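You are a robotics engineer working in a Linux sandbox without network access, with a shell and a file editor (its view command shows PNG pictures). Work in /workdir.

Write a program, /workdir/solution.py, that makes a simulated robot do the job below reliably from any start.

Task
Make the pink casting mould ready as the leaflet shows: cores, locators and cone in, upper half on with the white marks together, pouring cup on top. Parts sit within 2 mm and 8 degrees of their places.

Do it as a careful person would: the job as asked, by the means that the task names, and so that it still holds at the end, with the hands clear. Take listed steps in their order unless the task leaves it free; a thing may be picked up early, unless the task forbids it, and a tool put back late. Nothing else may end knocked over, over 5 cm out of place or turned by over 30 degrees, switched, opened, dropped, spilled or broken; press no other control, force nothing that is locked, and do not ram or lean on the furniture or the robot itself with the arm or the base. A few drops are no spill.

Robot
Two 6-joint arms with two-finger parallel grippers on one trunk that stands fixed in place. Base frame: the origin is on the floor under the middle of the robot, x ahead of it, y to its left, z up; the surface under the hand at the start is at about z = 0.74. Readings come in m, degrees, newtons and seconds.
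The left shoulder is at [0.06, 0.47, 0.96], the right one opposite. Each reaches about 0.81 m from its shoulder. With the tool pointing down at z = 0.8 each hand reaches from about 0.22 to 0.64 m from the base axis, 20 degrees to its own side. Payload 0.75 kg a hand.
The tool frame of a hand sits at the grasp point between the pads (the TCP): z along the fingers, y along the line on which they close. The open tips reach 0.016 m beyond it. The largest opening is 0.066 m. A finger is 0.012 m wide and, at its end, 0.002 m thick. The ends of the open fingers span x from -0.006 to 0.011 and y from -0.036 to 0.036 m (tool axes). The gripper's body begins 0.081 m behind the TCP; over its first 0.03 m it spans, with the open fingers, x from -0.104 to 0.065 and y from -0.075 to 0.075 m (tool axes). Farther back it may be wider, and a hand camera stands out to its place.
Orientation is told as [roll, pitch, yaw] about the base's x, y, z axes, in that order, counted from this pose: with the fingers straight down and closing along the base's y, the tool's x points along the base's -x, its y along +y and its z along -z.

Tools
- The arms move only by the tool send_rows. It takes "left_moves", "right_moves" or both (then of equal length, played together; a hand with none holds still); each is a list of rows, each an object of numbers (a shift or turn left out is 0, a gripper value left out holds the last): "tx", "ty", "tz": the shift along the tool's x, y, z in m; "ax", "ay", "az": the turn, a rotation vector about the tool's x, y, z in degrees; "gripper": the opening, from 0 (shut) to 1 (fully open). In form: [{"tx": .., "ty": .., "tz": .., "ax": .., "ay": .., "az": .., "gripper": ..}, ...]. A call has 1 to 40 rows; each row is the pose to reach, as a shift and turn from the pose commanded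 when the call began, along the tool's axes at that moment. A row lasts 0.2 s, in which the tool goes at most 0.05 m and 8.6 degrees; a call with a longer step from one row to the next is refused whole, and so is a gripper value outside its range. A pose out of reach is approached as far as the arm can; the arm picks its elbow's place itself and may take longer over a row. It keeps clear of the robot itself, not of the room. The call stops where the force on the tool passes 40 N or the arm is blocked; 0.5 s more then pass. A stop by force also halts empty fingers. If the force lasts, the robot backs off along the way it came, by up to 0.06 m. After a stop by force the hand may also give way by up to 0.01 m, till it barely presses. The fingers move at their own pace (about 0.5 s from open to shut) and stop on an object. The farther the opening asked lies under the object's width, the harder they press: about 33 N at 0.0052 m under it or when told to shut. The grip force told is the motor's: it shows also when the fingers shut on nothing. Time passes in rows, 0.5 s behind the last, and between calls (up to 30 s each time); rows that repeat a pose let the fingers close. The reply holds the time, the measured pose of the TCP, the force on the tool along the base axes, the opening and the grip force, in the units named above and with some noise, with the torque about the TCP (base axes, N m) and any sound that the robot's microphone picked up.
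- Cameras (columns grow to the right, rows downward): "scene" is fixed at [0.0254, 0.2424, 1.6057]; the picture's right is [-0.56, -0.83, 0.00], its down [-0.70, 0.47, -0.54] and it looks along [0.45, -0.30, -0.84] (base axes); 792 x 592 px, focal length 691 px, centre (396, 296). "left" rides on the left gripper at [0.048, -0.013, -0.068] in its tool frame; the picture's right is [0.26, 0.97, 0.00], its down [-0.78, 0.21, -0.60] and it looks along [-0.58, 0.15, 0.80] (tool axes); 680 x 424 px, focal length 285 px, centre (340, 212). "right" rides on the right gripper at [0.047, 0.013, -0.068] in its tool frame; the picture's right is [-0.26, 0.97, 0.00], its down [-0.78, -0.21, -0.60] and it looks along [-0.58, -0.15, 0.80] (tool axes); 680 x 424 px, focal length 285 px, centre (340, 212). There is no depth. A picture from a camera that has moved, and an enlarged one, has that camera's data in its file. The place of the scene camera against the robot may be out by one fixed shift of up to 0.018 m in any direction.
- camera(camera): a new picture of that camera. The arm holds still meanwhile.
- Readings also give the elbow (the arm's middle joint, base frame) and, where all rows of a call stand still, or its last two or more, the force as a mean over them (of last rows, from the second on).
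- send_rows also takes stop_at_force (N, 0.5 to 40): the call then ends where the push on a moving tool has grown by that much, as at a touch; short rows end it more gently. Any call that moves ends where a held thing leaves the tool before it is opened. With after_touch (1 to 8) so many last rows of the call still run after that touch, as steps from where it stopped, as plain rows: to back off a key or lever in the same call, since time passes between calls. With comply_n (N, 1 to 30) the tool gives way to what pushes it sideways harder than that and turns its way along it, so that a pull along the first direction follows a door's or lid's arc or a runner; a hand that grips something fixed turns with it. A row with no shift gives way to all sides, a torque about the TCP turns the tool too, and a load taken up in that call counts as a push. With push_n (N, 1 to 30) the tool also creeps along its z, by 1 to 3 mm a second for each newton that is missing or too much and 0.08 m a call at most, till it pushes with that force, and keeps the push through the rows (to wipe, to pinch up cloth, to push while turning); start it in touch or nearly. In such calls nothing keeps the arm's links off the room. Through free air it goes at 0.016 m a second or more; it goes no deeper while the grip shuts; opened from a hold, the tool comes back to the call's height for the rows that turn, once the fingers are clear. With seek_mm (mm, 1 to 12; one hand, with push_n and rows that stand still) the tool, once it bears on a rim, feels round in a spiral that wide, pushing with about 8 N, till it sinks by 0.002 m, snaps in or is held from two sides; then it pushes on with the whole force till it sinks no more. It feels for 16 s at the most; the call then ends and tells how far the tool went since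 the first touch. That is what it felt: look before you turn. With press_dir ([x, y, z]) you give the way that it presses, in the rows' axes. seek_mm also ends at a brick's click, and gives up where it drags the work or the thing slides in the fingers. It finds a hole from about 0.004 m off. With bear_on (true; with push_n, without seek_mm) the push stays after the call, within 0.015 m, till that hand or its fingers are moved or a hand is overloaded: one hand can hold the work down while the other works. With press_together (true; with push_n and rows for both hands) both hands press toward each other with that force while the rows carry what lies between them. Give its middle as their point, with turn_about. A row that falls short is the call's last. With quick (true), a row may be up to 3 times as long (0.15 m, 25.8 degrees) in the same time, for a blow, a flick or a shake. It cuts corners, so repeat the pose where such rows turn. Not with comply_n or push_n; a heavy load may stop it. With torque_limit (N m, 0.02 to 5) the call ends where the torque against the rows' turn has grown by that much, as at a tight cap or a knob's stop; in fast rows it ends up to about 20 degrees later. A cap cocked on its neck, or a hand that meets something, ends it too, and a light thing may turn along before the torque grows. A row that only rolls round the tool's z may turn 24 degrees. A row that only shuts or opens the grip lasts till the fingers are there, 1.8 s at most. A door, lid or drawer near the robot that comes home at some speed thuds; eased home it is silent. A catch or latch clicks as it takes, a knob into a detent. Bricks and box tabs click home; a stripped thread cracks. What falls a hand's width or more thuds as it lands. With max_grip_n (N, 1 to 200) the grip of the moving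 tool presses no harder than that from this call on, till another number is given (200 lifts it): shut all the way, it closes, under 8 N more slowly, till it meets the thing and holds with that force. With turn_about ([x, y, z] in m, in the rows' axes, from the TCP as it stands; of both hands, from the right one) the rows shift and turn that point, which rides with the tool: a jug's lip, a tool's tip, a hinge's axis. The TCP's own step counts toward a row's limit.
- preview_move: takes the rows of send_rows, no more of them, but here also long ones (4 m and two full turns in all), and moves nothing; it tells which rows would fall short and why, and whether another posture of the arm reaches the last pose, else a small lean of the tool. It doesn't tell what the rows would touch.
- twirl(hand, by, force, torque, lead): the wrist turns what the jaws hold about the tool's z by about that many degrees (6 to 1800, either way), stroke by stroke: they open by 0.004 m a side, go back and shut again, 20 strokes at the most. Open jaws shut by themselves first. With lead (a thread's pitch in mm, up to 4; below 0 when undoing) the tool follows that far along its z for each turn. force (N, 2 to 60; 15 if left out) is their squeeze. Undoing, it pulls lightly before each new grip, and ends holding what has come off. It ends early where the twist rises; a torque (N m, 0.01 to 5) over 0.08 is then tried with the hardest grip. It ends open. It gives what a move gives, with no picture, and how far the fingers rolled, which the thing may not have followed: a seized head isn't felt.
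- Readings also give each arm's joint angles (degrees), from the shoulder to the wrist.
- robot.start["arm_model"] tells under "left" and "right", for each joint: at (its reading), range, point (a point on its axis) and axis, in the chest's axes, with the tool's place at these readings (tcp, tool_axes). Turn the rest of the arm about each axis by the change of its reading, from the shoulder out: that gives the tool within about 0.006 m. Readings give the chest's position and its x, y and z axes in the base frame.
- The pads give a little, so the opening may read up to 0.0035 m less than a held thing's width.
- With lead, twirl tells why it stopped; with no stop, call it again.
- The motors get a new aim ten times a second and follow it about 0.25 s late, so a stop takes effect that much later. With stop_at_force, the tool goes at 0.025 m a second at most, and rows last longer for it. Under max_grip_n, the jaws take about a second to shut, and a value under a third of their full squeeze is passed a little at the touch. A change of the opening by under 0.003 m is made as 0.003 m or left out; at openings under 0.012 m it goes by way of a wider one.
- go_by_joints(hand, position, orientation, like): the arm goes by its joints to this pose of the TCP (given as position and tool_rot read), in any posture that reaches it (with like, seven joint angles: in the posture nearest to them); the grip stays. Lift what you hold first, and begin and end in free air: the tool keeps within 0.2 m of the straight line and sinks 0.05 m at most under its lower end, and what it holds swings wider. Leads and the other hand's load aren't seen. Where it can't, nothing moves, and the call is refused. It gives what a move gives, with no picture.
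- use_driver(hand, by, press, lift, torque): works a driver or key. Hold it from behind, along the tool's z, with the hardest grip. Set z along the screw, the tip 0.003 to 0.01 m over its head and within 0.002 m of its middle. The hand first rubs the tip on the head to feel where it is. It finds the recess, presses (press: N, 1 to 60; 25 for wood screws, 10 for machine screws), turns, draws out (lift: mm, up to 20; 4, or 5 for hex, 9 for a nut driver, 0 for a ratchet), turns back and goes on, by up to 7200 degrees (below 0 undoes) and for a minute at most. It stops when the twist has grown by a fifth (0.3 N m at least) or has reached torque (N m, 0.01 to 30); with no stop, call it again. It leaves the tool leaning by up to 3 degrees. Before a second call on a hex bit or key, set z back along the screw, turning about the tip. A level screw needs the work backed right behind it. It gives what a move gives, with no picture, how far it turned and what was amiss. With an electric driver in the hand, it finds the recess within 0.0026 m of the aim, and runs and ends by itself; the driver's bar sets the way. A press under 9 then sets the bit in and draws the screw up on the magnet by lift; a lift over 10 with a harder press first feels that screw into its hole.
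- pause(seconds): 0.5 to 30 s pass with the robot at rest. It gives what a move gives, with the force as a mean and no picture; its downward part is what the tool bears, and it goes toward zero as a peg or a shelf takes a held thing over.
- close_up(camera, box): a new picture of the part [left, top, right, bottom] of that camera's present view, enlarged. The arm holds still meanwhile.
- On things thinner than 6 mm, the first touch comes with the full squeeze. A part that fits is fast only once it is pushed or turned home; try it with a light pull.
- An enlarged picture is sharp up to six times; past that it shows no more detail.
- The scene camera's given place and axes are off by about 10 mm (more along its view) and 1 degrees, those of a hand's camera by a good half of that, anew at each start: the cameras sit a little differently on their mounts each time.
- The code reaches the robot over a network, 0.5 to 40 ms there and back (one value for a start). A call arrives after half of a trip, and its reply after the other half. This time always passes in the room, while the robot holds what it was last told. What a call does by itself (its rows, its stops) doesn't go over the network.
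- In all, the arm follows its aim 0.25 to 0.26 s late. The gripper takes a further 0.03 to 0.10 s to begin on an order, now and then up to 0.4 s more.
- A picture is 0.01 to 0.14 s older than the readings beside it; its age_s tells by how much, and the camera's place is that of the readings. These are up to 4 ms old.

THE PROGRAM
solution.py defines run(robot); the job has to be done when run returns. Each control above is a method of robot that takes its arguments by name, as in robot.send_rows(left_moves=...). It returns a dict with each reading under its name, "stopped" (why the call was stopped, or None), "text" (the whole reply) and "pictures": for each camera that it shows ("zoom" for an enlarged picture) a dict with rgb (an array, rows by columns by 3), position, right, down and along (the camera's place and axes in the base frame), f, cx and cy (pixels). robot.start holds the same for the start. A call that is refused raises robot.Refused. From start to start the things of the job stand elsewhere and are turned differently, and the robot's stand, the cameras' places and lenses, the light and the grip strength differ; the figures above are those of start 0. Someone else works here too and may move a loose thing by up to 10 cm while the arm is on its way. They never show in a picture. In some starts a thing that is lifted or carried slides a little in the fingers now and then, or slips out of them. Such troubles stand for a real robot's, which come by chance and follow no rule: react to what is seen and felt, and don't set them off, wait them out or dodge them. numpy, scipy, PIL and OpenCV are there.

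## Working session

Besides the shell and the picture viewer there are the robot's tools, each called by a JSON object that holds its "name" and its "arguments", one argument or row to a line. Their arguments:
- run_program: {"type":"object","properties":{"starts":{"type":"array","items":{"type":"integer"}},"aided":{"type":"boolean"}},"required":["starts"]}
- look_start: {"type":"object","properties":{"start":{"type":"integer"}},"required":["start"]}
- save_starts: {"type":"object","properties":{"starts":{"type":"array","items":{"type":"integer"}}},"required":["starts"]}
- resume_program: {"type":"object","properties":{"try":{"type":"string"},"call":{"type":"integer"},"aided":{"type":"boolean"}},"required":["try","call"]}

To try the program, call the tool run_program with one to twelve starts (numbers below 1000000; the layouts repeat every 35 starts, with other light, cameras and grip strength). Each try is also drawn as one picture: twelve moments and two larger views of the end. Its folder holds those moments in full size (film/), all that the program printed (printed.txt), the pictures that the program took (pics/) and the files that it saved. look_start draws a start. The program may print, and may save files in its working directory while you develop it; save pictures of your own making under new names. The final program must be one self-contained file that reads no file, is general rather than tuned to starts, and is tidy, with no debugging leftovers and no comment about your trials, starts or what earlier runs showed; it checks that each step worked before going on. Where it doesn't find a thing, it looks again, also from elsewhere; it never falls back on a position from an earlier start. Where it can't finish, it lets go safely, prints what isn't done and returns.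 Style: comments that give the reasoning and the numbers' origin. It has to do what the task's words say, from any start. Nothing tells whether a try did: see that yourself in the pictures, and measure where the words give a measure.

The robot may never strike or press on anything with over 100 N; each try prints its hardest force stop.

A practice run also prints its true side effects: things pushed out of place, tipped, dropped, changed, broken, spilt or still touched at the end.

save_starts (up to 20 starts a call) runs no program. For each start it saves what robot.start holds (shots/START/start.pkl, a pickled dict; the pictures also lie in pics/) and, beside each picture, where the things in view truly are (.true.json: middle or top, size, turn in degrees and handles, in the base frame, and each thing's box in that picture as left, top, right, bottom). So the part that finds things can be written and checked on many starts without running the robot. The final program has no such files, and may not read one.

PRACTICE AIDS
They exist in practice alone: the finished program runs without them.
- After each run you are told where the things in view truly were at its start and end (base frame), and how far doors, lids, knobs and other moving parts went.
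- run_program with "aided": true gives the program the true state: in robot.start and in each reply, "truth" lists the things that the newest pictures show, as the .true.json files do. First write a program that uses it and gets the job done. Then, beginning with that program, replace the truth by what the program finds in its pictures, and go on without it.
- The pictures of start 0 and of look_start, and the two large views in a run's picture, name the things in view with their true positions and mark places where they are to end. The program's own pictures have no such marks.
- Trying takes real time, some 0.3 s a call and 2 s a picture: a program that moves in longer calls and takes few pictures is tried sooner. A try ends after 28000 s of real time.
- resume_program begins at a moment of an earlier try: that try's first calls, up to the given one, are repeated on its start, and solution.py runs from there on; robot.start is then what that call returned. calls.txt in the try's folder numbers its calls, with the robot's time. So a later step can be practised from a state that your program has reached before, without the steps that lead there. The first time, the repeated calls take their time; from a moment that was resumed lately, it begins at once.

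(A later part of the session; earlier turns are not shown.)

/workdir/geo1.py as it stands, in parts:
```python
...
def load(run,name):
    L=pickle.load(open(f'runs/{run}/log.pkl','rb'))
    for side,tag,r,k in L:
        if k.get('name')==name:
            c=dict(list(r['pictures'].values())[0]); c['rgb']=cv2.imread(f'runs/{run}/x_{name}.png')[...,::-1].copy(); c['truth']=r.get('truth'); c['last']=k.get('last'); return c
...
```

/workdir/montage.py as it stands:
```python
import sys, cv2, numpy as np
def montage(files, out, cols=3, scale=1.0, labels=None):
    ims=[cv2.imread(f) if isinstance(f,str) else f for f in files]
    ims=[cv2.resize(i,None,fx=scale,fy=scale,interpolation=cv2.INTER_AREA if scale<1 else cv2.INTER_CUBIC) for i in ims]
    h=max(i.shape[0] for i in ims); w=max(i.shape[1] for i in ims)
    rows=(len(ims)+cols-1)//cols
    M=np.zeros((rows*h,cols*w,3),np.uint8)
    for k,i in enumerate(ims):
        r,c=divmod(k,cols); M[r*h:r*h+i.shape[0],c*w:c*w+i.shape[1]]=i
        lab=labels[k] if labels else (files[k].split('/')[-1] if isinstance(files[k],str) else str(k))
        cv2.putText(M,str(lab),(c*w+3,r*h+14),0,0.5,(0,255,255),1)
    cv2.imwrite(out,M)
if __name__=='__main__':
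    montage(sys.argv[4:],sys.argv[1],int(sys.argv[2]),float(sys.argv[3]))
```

View /workdir/v/m.png

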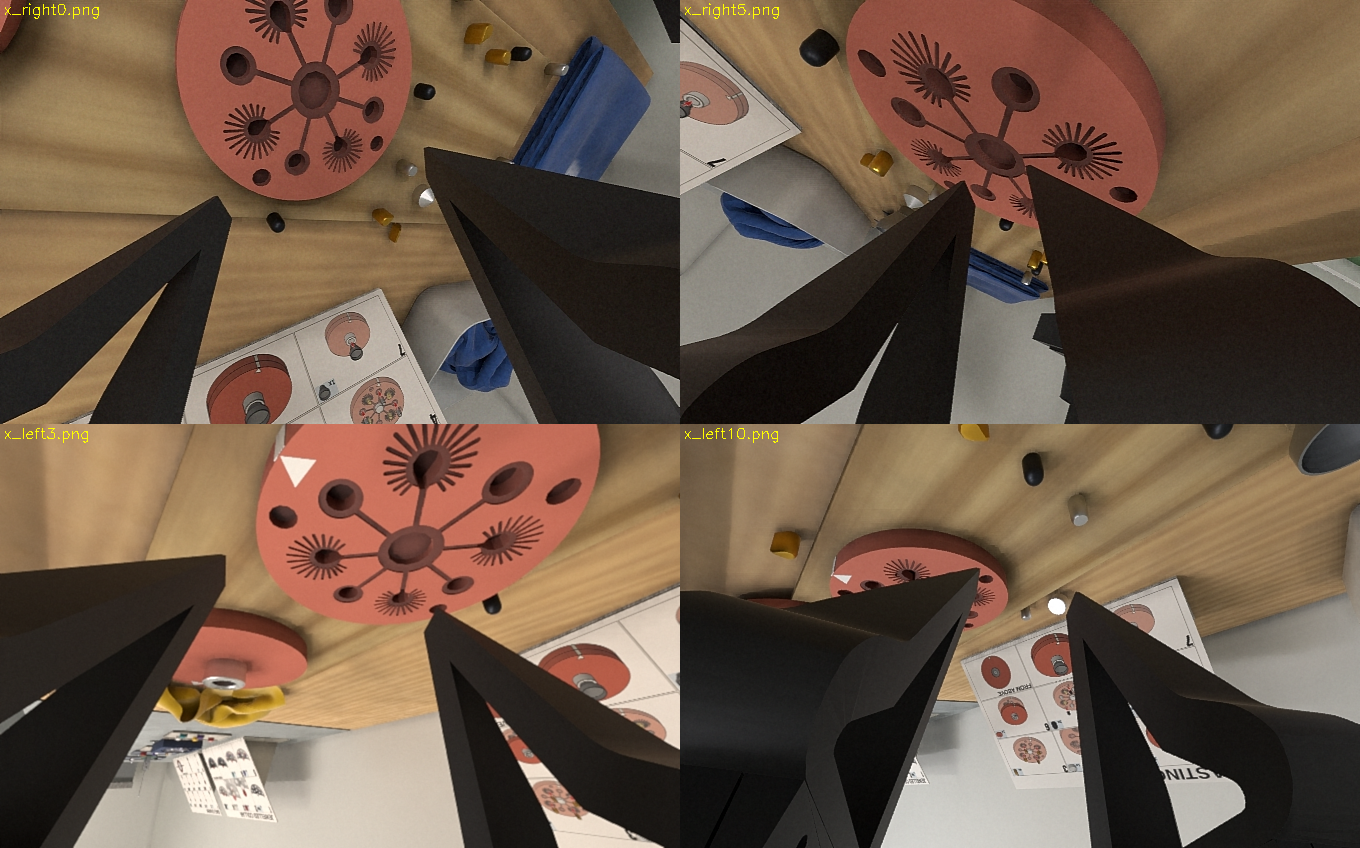

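View /workdir/v/m1.png

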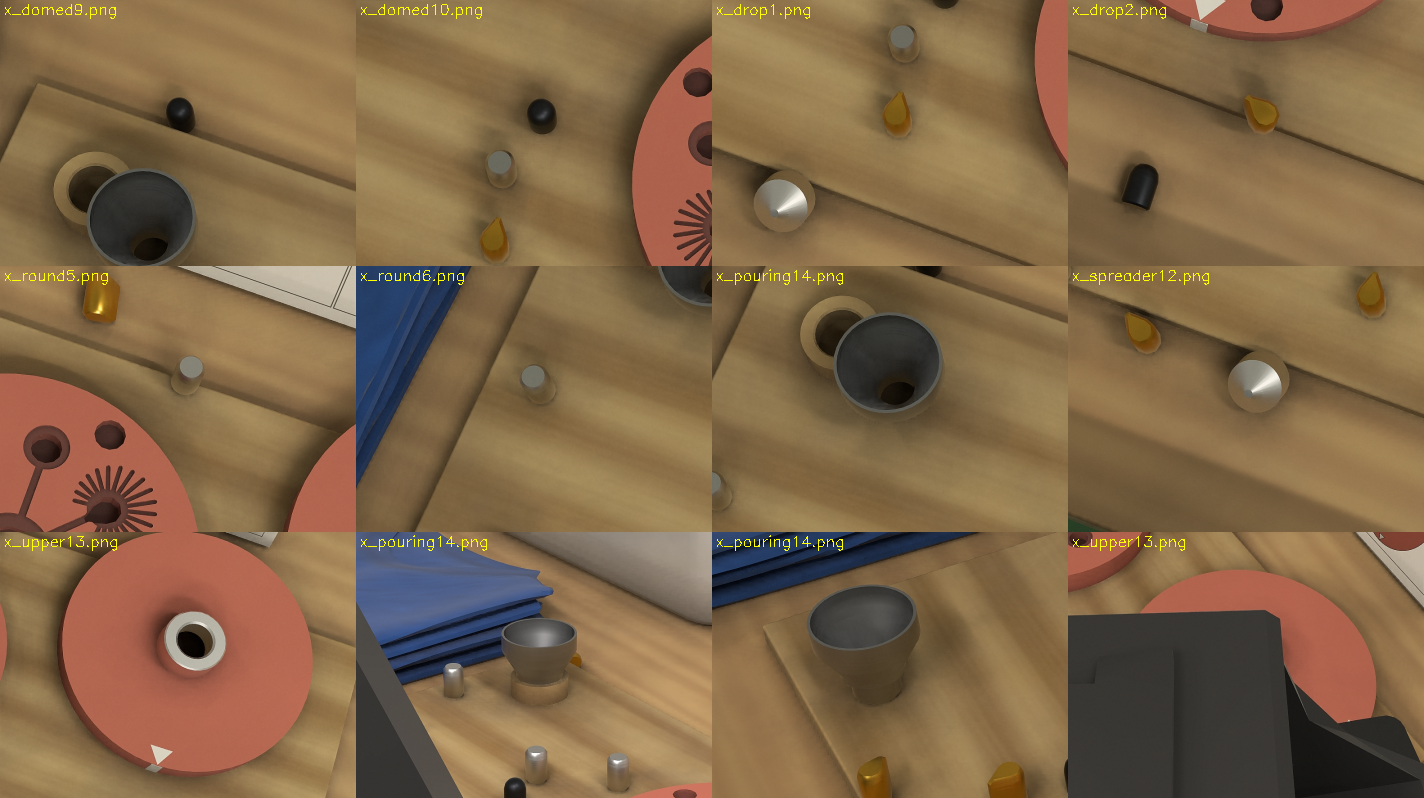

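```bash
mkdir -p /workdir/src && cd /workdir && python3 fing.py | tail -7
cat > src/a_geometry.py <<'EOF'
import cv2
import numpy as np
from scipy.spatial.transform import Rotation

# ---------------------------------------------------------------------------
# Frames. Lengths are in millimetres and angles in degrees. A frame is a 4 x 4
# matrix; the helpers also take whole arrays of them.
# ---------------------------------------------------------------------------

X, Y, Z = range(3)


def shift(x=0.0, y=0.0, z=0.0):
    x, y, z = np.broadcast_arrays(x, y, z)
    frame = np.tile(np.eye(4), x.shape + (1, 1))
    frame[..., :3, 3] = np.stack([x, y, z], -1)
    return frame


def shift_to(point):
    return shift(*np.moveaxis(np.asarray(point, float), -1, 0))


def about(axis, degrees):
    angle = np.radians(degrees)
    frame = np.tile(np.eye(4), angle.shape + (1, 1))
    a, b = (axis + 1) % 3, (axis + 2) % 3
    frame[..., a, a] = frame[..., b, b] = np.cos(angle)
    frame[..., b, a] = np.sin(angle)
    frame[..., a, b] = -np.sin(angle)
    return frame


def frame_of(point, axes):
    frame = shift_to(point)
    frame[..., :3, :3] = axes
    return frame


def origin(frame):
    return frame[..., :3, 3]


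def inverse(frame):
    axes = np.swapaxes(frame[..., :3, :3], -1, -2)
    return frame_of(-(axes @ frame[..., :3, 3:])[..., 0], axes)


def carry(frame, points):
    """Points given in the frame, in the axes that the frame is given in."""
    return points @ np.swapaxes(frame[..., :3, :3], -1, -2) + frame[..., None, :3, 3]


def nudged(frame, step):
    """The frame shifted by step[:3] and turned about its origin by step[3:]."""
    step = np.asarray(step, float)
    turn = Rotation.from_rotvec(step[..., 3:], degrees=True).as_matrix()
    return frame_of(origin(frame) + step[..., :3], turn @ frame[..., :3, :3])


def step_between(start, end):
    """The step that nudges the one frame onto the other."""
    turn = end[..., :3, :3] @ np.swapaxes(start[..., :3, :3], -1, -2)
    turn = Rotation.from_matrix(turn).as_rotvec(degrees=True)
    return np.concatenate([origin(end) - origin(start), turn], -1)


def length(vectors):
    return np.linalg.norm(vectors, axis=-1)


def unit(vectors):
    return vectors / np.maximum(length(vectors), 1e-9)[..., None]


def level(degrees):
    """The level unit vector with this heading."""
    angle = np.radians(degrees)
    return np.stack([np.cos(angle), np.sin(angle), 0 * angle], -1)


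def heading(vectors):
    return np.degrees(np.arctan2(vectors[..., Y], vectors[..., X]))


def angle_between(a, b):
    return np.degrees(np.arccos(np.clip((unit(a) * unit(b)).sum(-1), -1, 1)))


def wrapped(degrees):
    return (degrees + 180) % 360 - 180


def lean(frame):
    """How far the frame's z is from pointing up."""
    return np.degrees(np.arccos(np.clip(frame[..., Z, Z], -1, 1)))


def grid(*ranges):
    """Every combination of the ranges, as one flat array for each of them."""
    return [values.ravel() for values in np.meshgrid(*ranges, indexing="ij")]


# ---------------------------------------------------------------------------
# Kinematics. The six joints are waist, shoulder, elbow, forearm roll, wrist
# pitch and wrist roll; the lengths and ranges are those of the robot's arm model.
# ---------------------------------------------------------------------------

SHOULDERS = {"left": np.array([60.0, 470, 960]), "right": np.array([60.0, -470, 960])}
UPPER_ARM = np.array([60.0, 0, 300])
FOREARM = 300.0
WRIST_TO_TCP = 200.0
FINGERS_DOWN = about(Y, 180.0)
# The wrist is kept bent, away from its singularity, and all joints some degrees
# inside their ranges, since the command has to run ahead of the joint.
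LOWEST_ANGLES = np.array([-120, -60, -67, -150, 10, -168.0])
HIGHEST_ANGLES = np.array([120, 66, 80, 150, 118, 168.0])


def links(side, angles):
    """Frames after each of the six joints, and that of the TCP."""
    offsets = [SHOULDERS[side], (0, 0, 0), UPPER_ARM, (FOREARM, 0, 0), (0, 0, 0), (0, 0, 0)]
    frames = [np.eye(4)]
    for joint, (offset, axis) in enumerate(zip(offsets, (Z, Y, Y, X, Y, X))):
        frames.append(frames[-1] @ shift(*offset) @ about(axis, angles[..., joint]))
    return frames[1:] + [frames[-1] @ shift(WRIST_TO_TCP) @ about(Y, 90.0)]


def tcp_of(side, angles):
    return links(side, angles)[-1]


def angles_of(side, tcp):
    """Joint angles, elbow up, for a pose of the TCP; out of reach the arm is straight."""
    wrist = origin(tcp) - WRIST_TO_TCP * tcp[..., :3, Z] - SHOULDERS[side]
    out, up, span, upper = length(wrist[..., :2]), wrist[..., Z], length(wrist), length(UPPER_ARM)
    bend = np.clip((upper**2 + span**2 - FOREARM**2) / (2 * upper * span), -1, 1)
    rise = np.arctan2(up, out) + np.arccos(bend)
    waist = heading(wrist)
    shoulder = np.degrees(np.arctan2(UPPER_ARM[Z], UPPER_ARM[X]) - rise)
    droop = -np.degrees(np.arctan2(up - upper * np.sin(rise), out - upper * np.cos(rise)))
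    rest = about(Y, -droop) @ about(Z, -waist) @ tcp @ about(Y, -90.0)
    twists = np.degrees([np.arctan2(rest[..., Y, X], -rest[..., Z, X]),
                         np.arccos(np.clip(rest[..., X, X], -1, 1)),
                         np.arctan2(rest[..., X, Y], rest[..., X, Z])])
    return np.stack([waist, shoulder, droop - shoulder, *twists], -1)


def gravity_torques(side, angles, load):
    """Torque of the weight on each joint in N m, for links of about 0.75 kg and a load in kg."""
    frames = links(side, angles)
    at = [origin(frame) / 1000 for frame in frames]
    masses = [(1, 0.8, (at[1] + at[2]) / 2), (2, 0.75, (at[2] + at[3]) / 2),
              (4, 0.75, at[3] + 0.4 * (at[6] - at[3])), (4, load, at[6])]
    torques = np.zeros(np.shape(angles))
    for joint, axis in ((1, Y), (2, Y), (3, X), (4, Y)):
        for last_joint, mass, centre in masses:
            if joint <= last_joint:
                moment = np.cross(centre - at[joint], [0, 0, -9.8 * mass])
                torques[..., joint] += (moment * frames[joint][..., :3, axis]).sum(-1)
    return torques


def hand_frame(point, yaw, pitch):
    """A hand whose fingers close along a level line; pitch swings them away from the camera."""
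    return shift_to(point) @ about(Z, yaw) @ about(Y, -np.asarray(pitch, float)) @ FINGERS_DOWN
EOF
cat > /tmp/t.py <<'EOF'
exec(open('/workdir/src/a_geometry.py').read())
import pickle
np.set_printoptions(precision=2,suppress=True,linewidth=200)
s=pickle.load(open('/workdir/shots/0/start.pkl','rb'))
for side in('left','right'):
    T=frame_of(np.array(s[side+'_position'])*1000,Rotation.from_euler('xyz',s[side+'_tool_rot'],degrees=True).as_matrix())@FINGERS_DOWN
    q=angles_of(side,T); print(q,s[side+'_joint angles'],step_between(T,tcp_of(side,q)),gravity_torques(side,q,0))
    print([(j['at'],j['range']) for j in s['arm_model'][side]['joints']] if 'joints' in s['arm_model'][side] else s['arm_model'][side])
for e in (-60,-64,-67,-70,-75): print(e,length(origin(links('left',np.array([0,0,e,0,0,0.]))[3])-SHOULDERS['left']))
EOF
python3 /tmp/t.py; cat exp/e4.py | head -40; cat runs/005_start8/printed.txt | head -70
```

```text
4 [  5.05   1.46  10.74 -12.66  11.55  12.     2.09   0.04  -0.01] 0.5522639030664728
3 [  5.04   1.47  10.53 -12.97  11.67  12.     2.15   0.03  -0.  ] 0.5290471192480746
2 [  5.04   1.47  10.5  -13.03  11.71  12.     2.17   0.02  -0.01] 0.5204031040614253
[[  8.05   0.82 -14.61  -0.23  -0.11   0.29]
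 [ -1.72   0.3   -2.48   0.94  -0.36   0.87]
 [ -1.31  -2.02  -2.1   -0.52  -0.73   0.08]
 [ -3.94   5.93   3.91   0.44  -0.44   0.21]]
[-40.78   7.96  -5.17  -0.16  87.86 -40.67] [40.8, 8.1, 0.0, 84.7, 0.1, 87.9, 40.7] [0. 0. 0. 0. 0. 0.] [ 0.    5.18  3.3   0.   -0.01  0.  ]
{'at': [40.76, 8.11, 0.0, 84.67, 0.13, 87.91, 40.66], 'range': [[-175.0, 175.0], [-104.0, 70.0], [0.0, 0.0], [2.0, 178.0], [-175.0, 175.0], [-105.0, 126.0], [-175.0, 175.0]], 'point': [[0.06, 0.47, -0.048], [0.06, 0.47, 0.0], [0.06, 0.47, 0.0], [0.1367, 0.4039, 0.2886], [0.288, 0.2734, 0.2789], [0.3637, 0.2082, 0.274], [0.3626, 0.2089, 0.1693]], 'axis': [[0.0, 0.0, -1.0], [0.6529, 0.7574, 0.0], [0.0, 0.0, 0.0], [0.6529, 0.7574, 0.0], [-0.7565, 0.6522, 0.0485], [0.6529, 0.7575, -0.0023], [0.0106, -0.0061, 0.9999]], 'slides': [False, False, False, False, False, False, False], 'tcp': [0.3616, 0.2094, 0.0743], 'tool_axes': [[-1.0, 0.0009, 0.0098], [0.001, 1.0, 0.0061], [-0.0098, 0.0061, -0.9999]]}
[ 52.68  20.27 -18.2    0.01  88.57  52.58] [52.7, 20.4, 0.0, 71.7, 0.1, 88.6, 52.5] [-0. -0.  0. -0. -0. -0.] [ 0.    6.28  3.3  -0.   -0.01  0.  ]
{'at': [52.66, 20.41, 0.0, 71.7, 0.05, 88.62, 52.53], 'range': [[-175.0, 175.0], [-104.0, 70.0], [0.0, 0.0], [2.0, 178.0], [-175.0, 175.0], [-105.0, 126.0], [-175.0, 175.0]], 'point': [[0.06, -0.47, -0.0481], [0.06, -0.47, 0.0], [0.06, -0.47, 0.0], [0.1573, -0.3425, 0.2604], [0.2785, -0.1836, 0.253], [0.3392, -0.1041, 0.2494], [0.3383, -0.1051, 0.1446]], 'axis': [[0.0, 0.0, 1.0], [-0.795, 0.6066, 0.0], [0.0, 0.0, 0.0], [-0.795, 0.6066, 0.0], [0.6062, 0.7945, -0.0368], [-0.795, 0.6066, 0.0009], [-0.0085, -0.0096, -0.9999]], 'slides': [False, False, False, False, False, False, False], 'tcp': [0.3375, -0.106, 0.0496], 'tool_axes': [[-1.0, -0.0014, 0.0077], [-0.0015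, 1.0, -0.0096], [-0.0077, -0.0096, -0.9999]]}
-60 597.9001360438036
-64 600.9694581409749
-67 602.791169682381
-70 604.1997988258418
-75 605.6270588041151
def proj(c,P):
    d=np.asarray(P)-c['position']; z=d@c['along']
    return np.stack([c['cx']+c['f']*(d@c['right'])/z,c['cy']+c['f']*(d@c['down'])/z],-1)
def jmove(a,p,R,grip=None):
    q0=ik(a.side,a.cp,a.cR); q1=ik(a.side,p,R)
    n=int(max(np.abs(q1-q0).max()/np.radians(5),np.linalg.norm(p-a.cp)/.025))+2
    rows=[]
    for f in np.linspace(0,1,n+1)[1:]:
        pp,RR=fk(a.side,q0+f*(q1-q0)); pp=a.cp+f*(p-a.cp)
        rows.append((pp,RR))
    while rows:
        part,rows=rows[:40],rows[40:]
        mv=[dict(zip(['tx','ty','tz','ax','ay','az'],map(float,np.r_[a.cR.T@(pp-a.cp),np.degrees(Rot.from_matrix(a.cR.T@RR).as_rotvec())]))) for pp,RR in part]
        if grip is not None: mv[0]['gripper']=grip
        a.cp,a.cR=part[-1]
        r=a.up(a.r.send_rows(**{a.side+'_moves':mv}),'move',cp=a.cp,cR=a.cR)
        if r['stopped']: print(r['stopped']); a.cp,a.cR=a.p,a.R; return
def run(robot):
    np.set_printoptions(precision=2,suppress=True,linewidth=200)
    rng=np.random.default_rng(1)
    arms={s:C(robot,s) for s in ('right','left')}
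    T=robot.start['truth']
    M=np.array([t for t in T if t['name']=='lower mould half'][0]['centre'])+[0,0,.01]
    park={'right':(np.array([.36,-.42,1.0]),ori(0,0)),'left':(np.array([.36,.42,1.0]),ori(0,0))}
    for s,a in arms.items():
        a.cp,a.cR=a.p,DOWN; jmove(a,*park[s]); a.joints_to(*park[s])
    for s,a in arms.items():
        k=0
        while k<30:
            y=az(s,M); R=Rz(y)@Ry(-rng.uniform(-15,45))@Rx(rng.uniform(-30,30))@Rz(rng.uniform(-110,110) if k%2 else rng.uniform(-30,30))@DOWN
            d=R@[-.3+rng.uniform(-.15,.15),rng.uniform(-.3,.3),1]; d/=np.linalg.norm(d)
            p=M-d*rng.uniform(.15,.36)-R@[.047,0,-.068]
            q=ik(s,p,R)
            if q is None or p[2]<.85 or p[0]>.55 or q[2]<np.radians(-55) or q[4]<np.radians(20) or q[4]>np.radians(115) or abs(q[5])>np.radians(150) or d[2]>-.5: continue
            jmove(a,p,R,grip=[1,.5,.3][k%3]); a.pic(f'{s}{k}'); k+=1
        jmove(a,*park[s],grip=1)
    dump()
every row is in reach
right hand would fall short: row 1 (row 1: the arm is stretched; short by 0.381 m and 0.0 degrees; no clear posture reaches the last pose from here)
clock: 1.8
left_position: [0.335, 0.2512, 1.0564]
left_tool_rot: [0.5, 0.4, 0.0]
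left_wrist_force: [0.1, 0.6, 0.0]
left_ft_torque: [-0.01, 0.0, 0.0]
left_finger_gap: 0.066
left_gripper_force: 0.0
left_joint angles: [38.5, -1.1, 0.0, 92.1, -0.1, 89.7, 38.5]
left_elbow: [0.102, 0.4371, 1.2611]
right_position: [0.4085, -0.0725, 0.8695]
right_tool_rot: [0.1, -19.5, 48.5]
right_wrist_force: [1.1, 0.6, 1.0]
right_ft_torque: [-0.05, 0.11, 0.0]
right_finger_gap: 0.066
right_gripper_force: 0.2
right_joint angles: [48.8, 28.5, 0.0, 88.8, 0.0, 43.3, 0.2]
right_elbow: [0.189, -0.3232, 1.1951]
chest position: [0.0001, 0.0001, 0.96]
chest axes: [[1.0, 0.0, 0.0], [0.0, 1.0, 0.0], [0.0, 0.0, 1.0]] 1.732527256011963
joint 0
0.1 [ 0.15  0.41 -0.21 -0.07  0.4   0.19] [-0.5, -0.1, 1.8] [-0.05, 0.05, 0.01]
0.2 [ 0.21  0.41 -0.15 -0.25  0.34  0.38] [0.6, 1.4, 2.5] [-0.04, 0.07, 0.04]
0.3 [ 0.27  0.4  -0.07 -0.13  0.27  0.07] [0.8, -0.2, 1.5] [-0.07, 0.01, 0.01]
0.4 [ 0.28  0.44 -0.12 -0.09  0.38 -0.05] [0.5, 0.2, 2.0] [-0.03, 0.01, 0.0]
0.5 [ 0.31  0.43  0.07 -0.1   0.2  -0.01] [0.9, 0.3, 1.2] [-0.04, 0.07, 0.02]
0.6 [ 0.36  0.47  0.01 -0.08  0.32 -0.07] [-0.1, -0.1, 1.0] [-0.06, 0.04, 0.01]
0.7 [ 0.45  0.43  0.05 -0.12  0.32  0.04] [0.1, 0.3, 1.4] [-0.04, 0.08, 0.02]
0.8 [ 0.54  0.45  0.09 -0.02  0.26  0.06] [0.5, 0.6, 0.8] [0.02, 0.04, 0.0]
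0.9 [ 0.6   0.44  0.31 -0.05 -0.15 -0.15] [0.7, 1.6, 0.0] [-0.09, 0.01, 0.01]
0.8 [ 0.62  0.47  0.3  -0.06  0.13 -0.12] [-1.2, -1.4, 1.0] [0.08, -0.07, 0.04]
0.7 [ 0.63  0.47  0.32 -0.07  0.11 -0.11] [-1.4, -1.6, 0.2] [0.09, -0.07, 0.0]
0.6 [ 0.63  0.5   0.27 -0.07  0.24 -0.11] [-0.9, -1.3, 0.5] [0.02, -0.02, 0.0]
0.5 [ 0.62  0.49  0.29 -0.06  0.21  0.16] [-0.1, -0.6, -0.5] [-0.03, 0.03, -0.02]
0.4 [ 0.6   0.5   0.31 -0.1   0.2   0.26] [-1.0, -0.5, 0.8] [-0.03, 0.06, 0.0]
0.3 [ 0.45  0.53  0.28 -0.07  0.19  0.19] [-1.2, -0.7, 1.2] [-0.08, 0.04, 0.0]
0.2 [ 0.4   0.52  0.28  0.    0.19 -0.  ] [-2.3, -1.2, 0.2] [-0.03, -0.01, 0.01]
0.1 [ 0.25  0.54  0.28 -0.07  0.18 -0.09] [-2.3, -1.7, 0.4] [0.05, -0.06, 0.0]
0.0 [ 0.2   0.56  0.24  0.    0.2  -0.  ] [-2.4, -2.2, 1.8] [0.03, 0.01, 0.01]
-0.1 [ 0.11  0.55  0.23 -0.05  0.21  0.14] [-0.3, -0.1, 1.7] [-0.03, 0.03, 0.0]
-0.2 [-0.06  0.57  0.28  0.03  0.14 -0.08] [-0.8, 0.0, 0.6] [-0.05, 0.04, 0.01]
-0.3 [-0.22  0.61  0.23 -0.04  0.17 -0.17] [-0.4, -0.2, 0.5] [-0.07, 0.03, 0.0]
-0.4 [-0.24  0.6   0.26  0.02  0.14 -0.05] [-0.6, 0.1, 0.2] [-0.05, 0.02, 0.01]
-0.5 [-0.24  0.61  0.26  0.02  0.13 -0.05] [-0.4, -0.4, 1.7] [-0.04, 0.03, 0.0]
-0.6 [-0.41  0.62  0.27  0.05  0.11 -0.14] [-1.1, -1.0, 1.0] [-0.09, 0.07, -0.01]
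-0.7 [-0.56  0.64  0.21  0.08  0.25 -0.21] [-0.3, -0.1, 0.9] [-0.11, 0.03, 0.01]
-0.8 [-0.59  0.63  0.24  0.09  0.22 -0.24] [-0.7, 0.2, 0.5] [-0.03, 0.04, 0.01]
-0.9 [-0.73  0.67  0.21  0.01  0.23 -0.04] [-1.3, -1.1, 0.5] [0.01, -0.01, 0.0]
-0.8 [-0.74  0.68  0.19  0.02  0.24 -0.05] [-2.4, -1.8, 1.4] [0.01, -0.04, 0.0]
-0.7 [-0.74  0.68  0.19  0.02  0.24 -0.05] [-2.1, -1.8, 0.8] [-0.02, -0.01, 0.02]
-0.6 [-0.74  0.7   0.15  0.02  0.25 -0.05] [-1.5, -1.4, 0.1] [0.0, 0.0, -0.01]
-0.5 [-0.64  0.69  0.21 -0.03  0.2   0.07] [-1.1, -1.8, 1.4] [0.06, -0.04, -0.02]
-0.4 [-0.64  0.69  0.2   0.06  0.2  -0.18] [-1.0, -2.5, 0.6] [0.0, -0.08, 0.02]
-0.3 [-0.45  0.71  0.18  0.07  0.21 -0.2 ] [0.6, -0.5, -0.4] [0.0, 0.01, 0.0]
-0.2 [-0.39  0.67  0.23  0.04  0.21 -0.12] [0.7, 0.6, -0.4] [-0.03, -0.01, 0.0]
-0.1 [-0.32  0.72  0.21  0.16  0.18 -0.13] [0.1, 0.2, 0.5] [-0.01, -0.01, -0.02]
0.0 [-0.23  0.73  0.26  0.11  0.12 -0.02] [0.1, 0.2, 1.4] [-0.01, 0.01, -0.02]
joint 1
0.1 [-0.23  0.73  0.26  0.11  0.1  -0.02] [0.6, 0.2, 1.5] [-0.03, 0.06, -0.03]
0.2 [-0.21  0.69  0.39  0.1  -0.08  0.01] [1.3, 1.3, 1.7] [-0.07, 0.08, -0.03]
0.3 [-0.2   0.67  0.48  0.1  -0.26  0.02] [0.8, 1.3, 0.5] [-0.03, 0.07, 0.0]
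0.4 [-0.19  0.72  0.42  0.1  -0.04  0.03] [0.3, -1.3, 0.3] [0.07, -0.03, 0.0]
0.5 [-0.2   0.8   0.38  0.15 -0.08 -0.11] [-1.7, -0.9, 0.8] [0.09, -0.06, 0.0]
0.6 [-0.19  0.82  0.42  0.14 -0.14 -0.1 ] [-0.6, -0.3, 0.4] [-0.07, 0.03, 0.02]
0.7 [-0.17  0.83  0.45  0.13 -0.17 -0.06] [1.1, -0.3, 2.6] [-0.03, 0.1, 0.01]
0.8 [-0.18  0.87  0.54  0.14 -0.31 -0.08] [0.7, -0.1, 2.0] [-0.08, 0.08, 0.0]
0.9 [-0.16  1.03  0.48  0.13 -0.21 -0.06] [0.2, 0.0, 1.9] [-0.08, 0.08, -0.01]
0.8 [-0.16  1.02  0.53  0.13 -0.26 -0.06] [-0.1, -1.0, 1.0] [0.01, 0.03, 0.06]
0.7 [-0.16  1.06  0.48  0.13 -0.14 -0.06] [0.2, -0.6, -0.1] [0.06, -0.03, 0.01]
```

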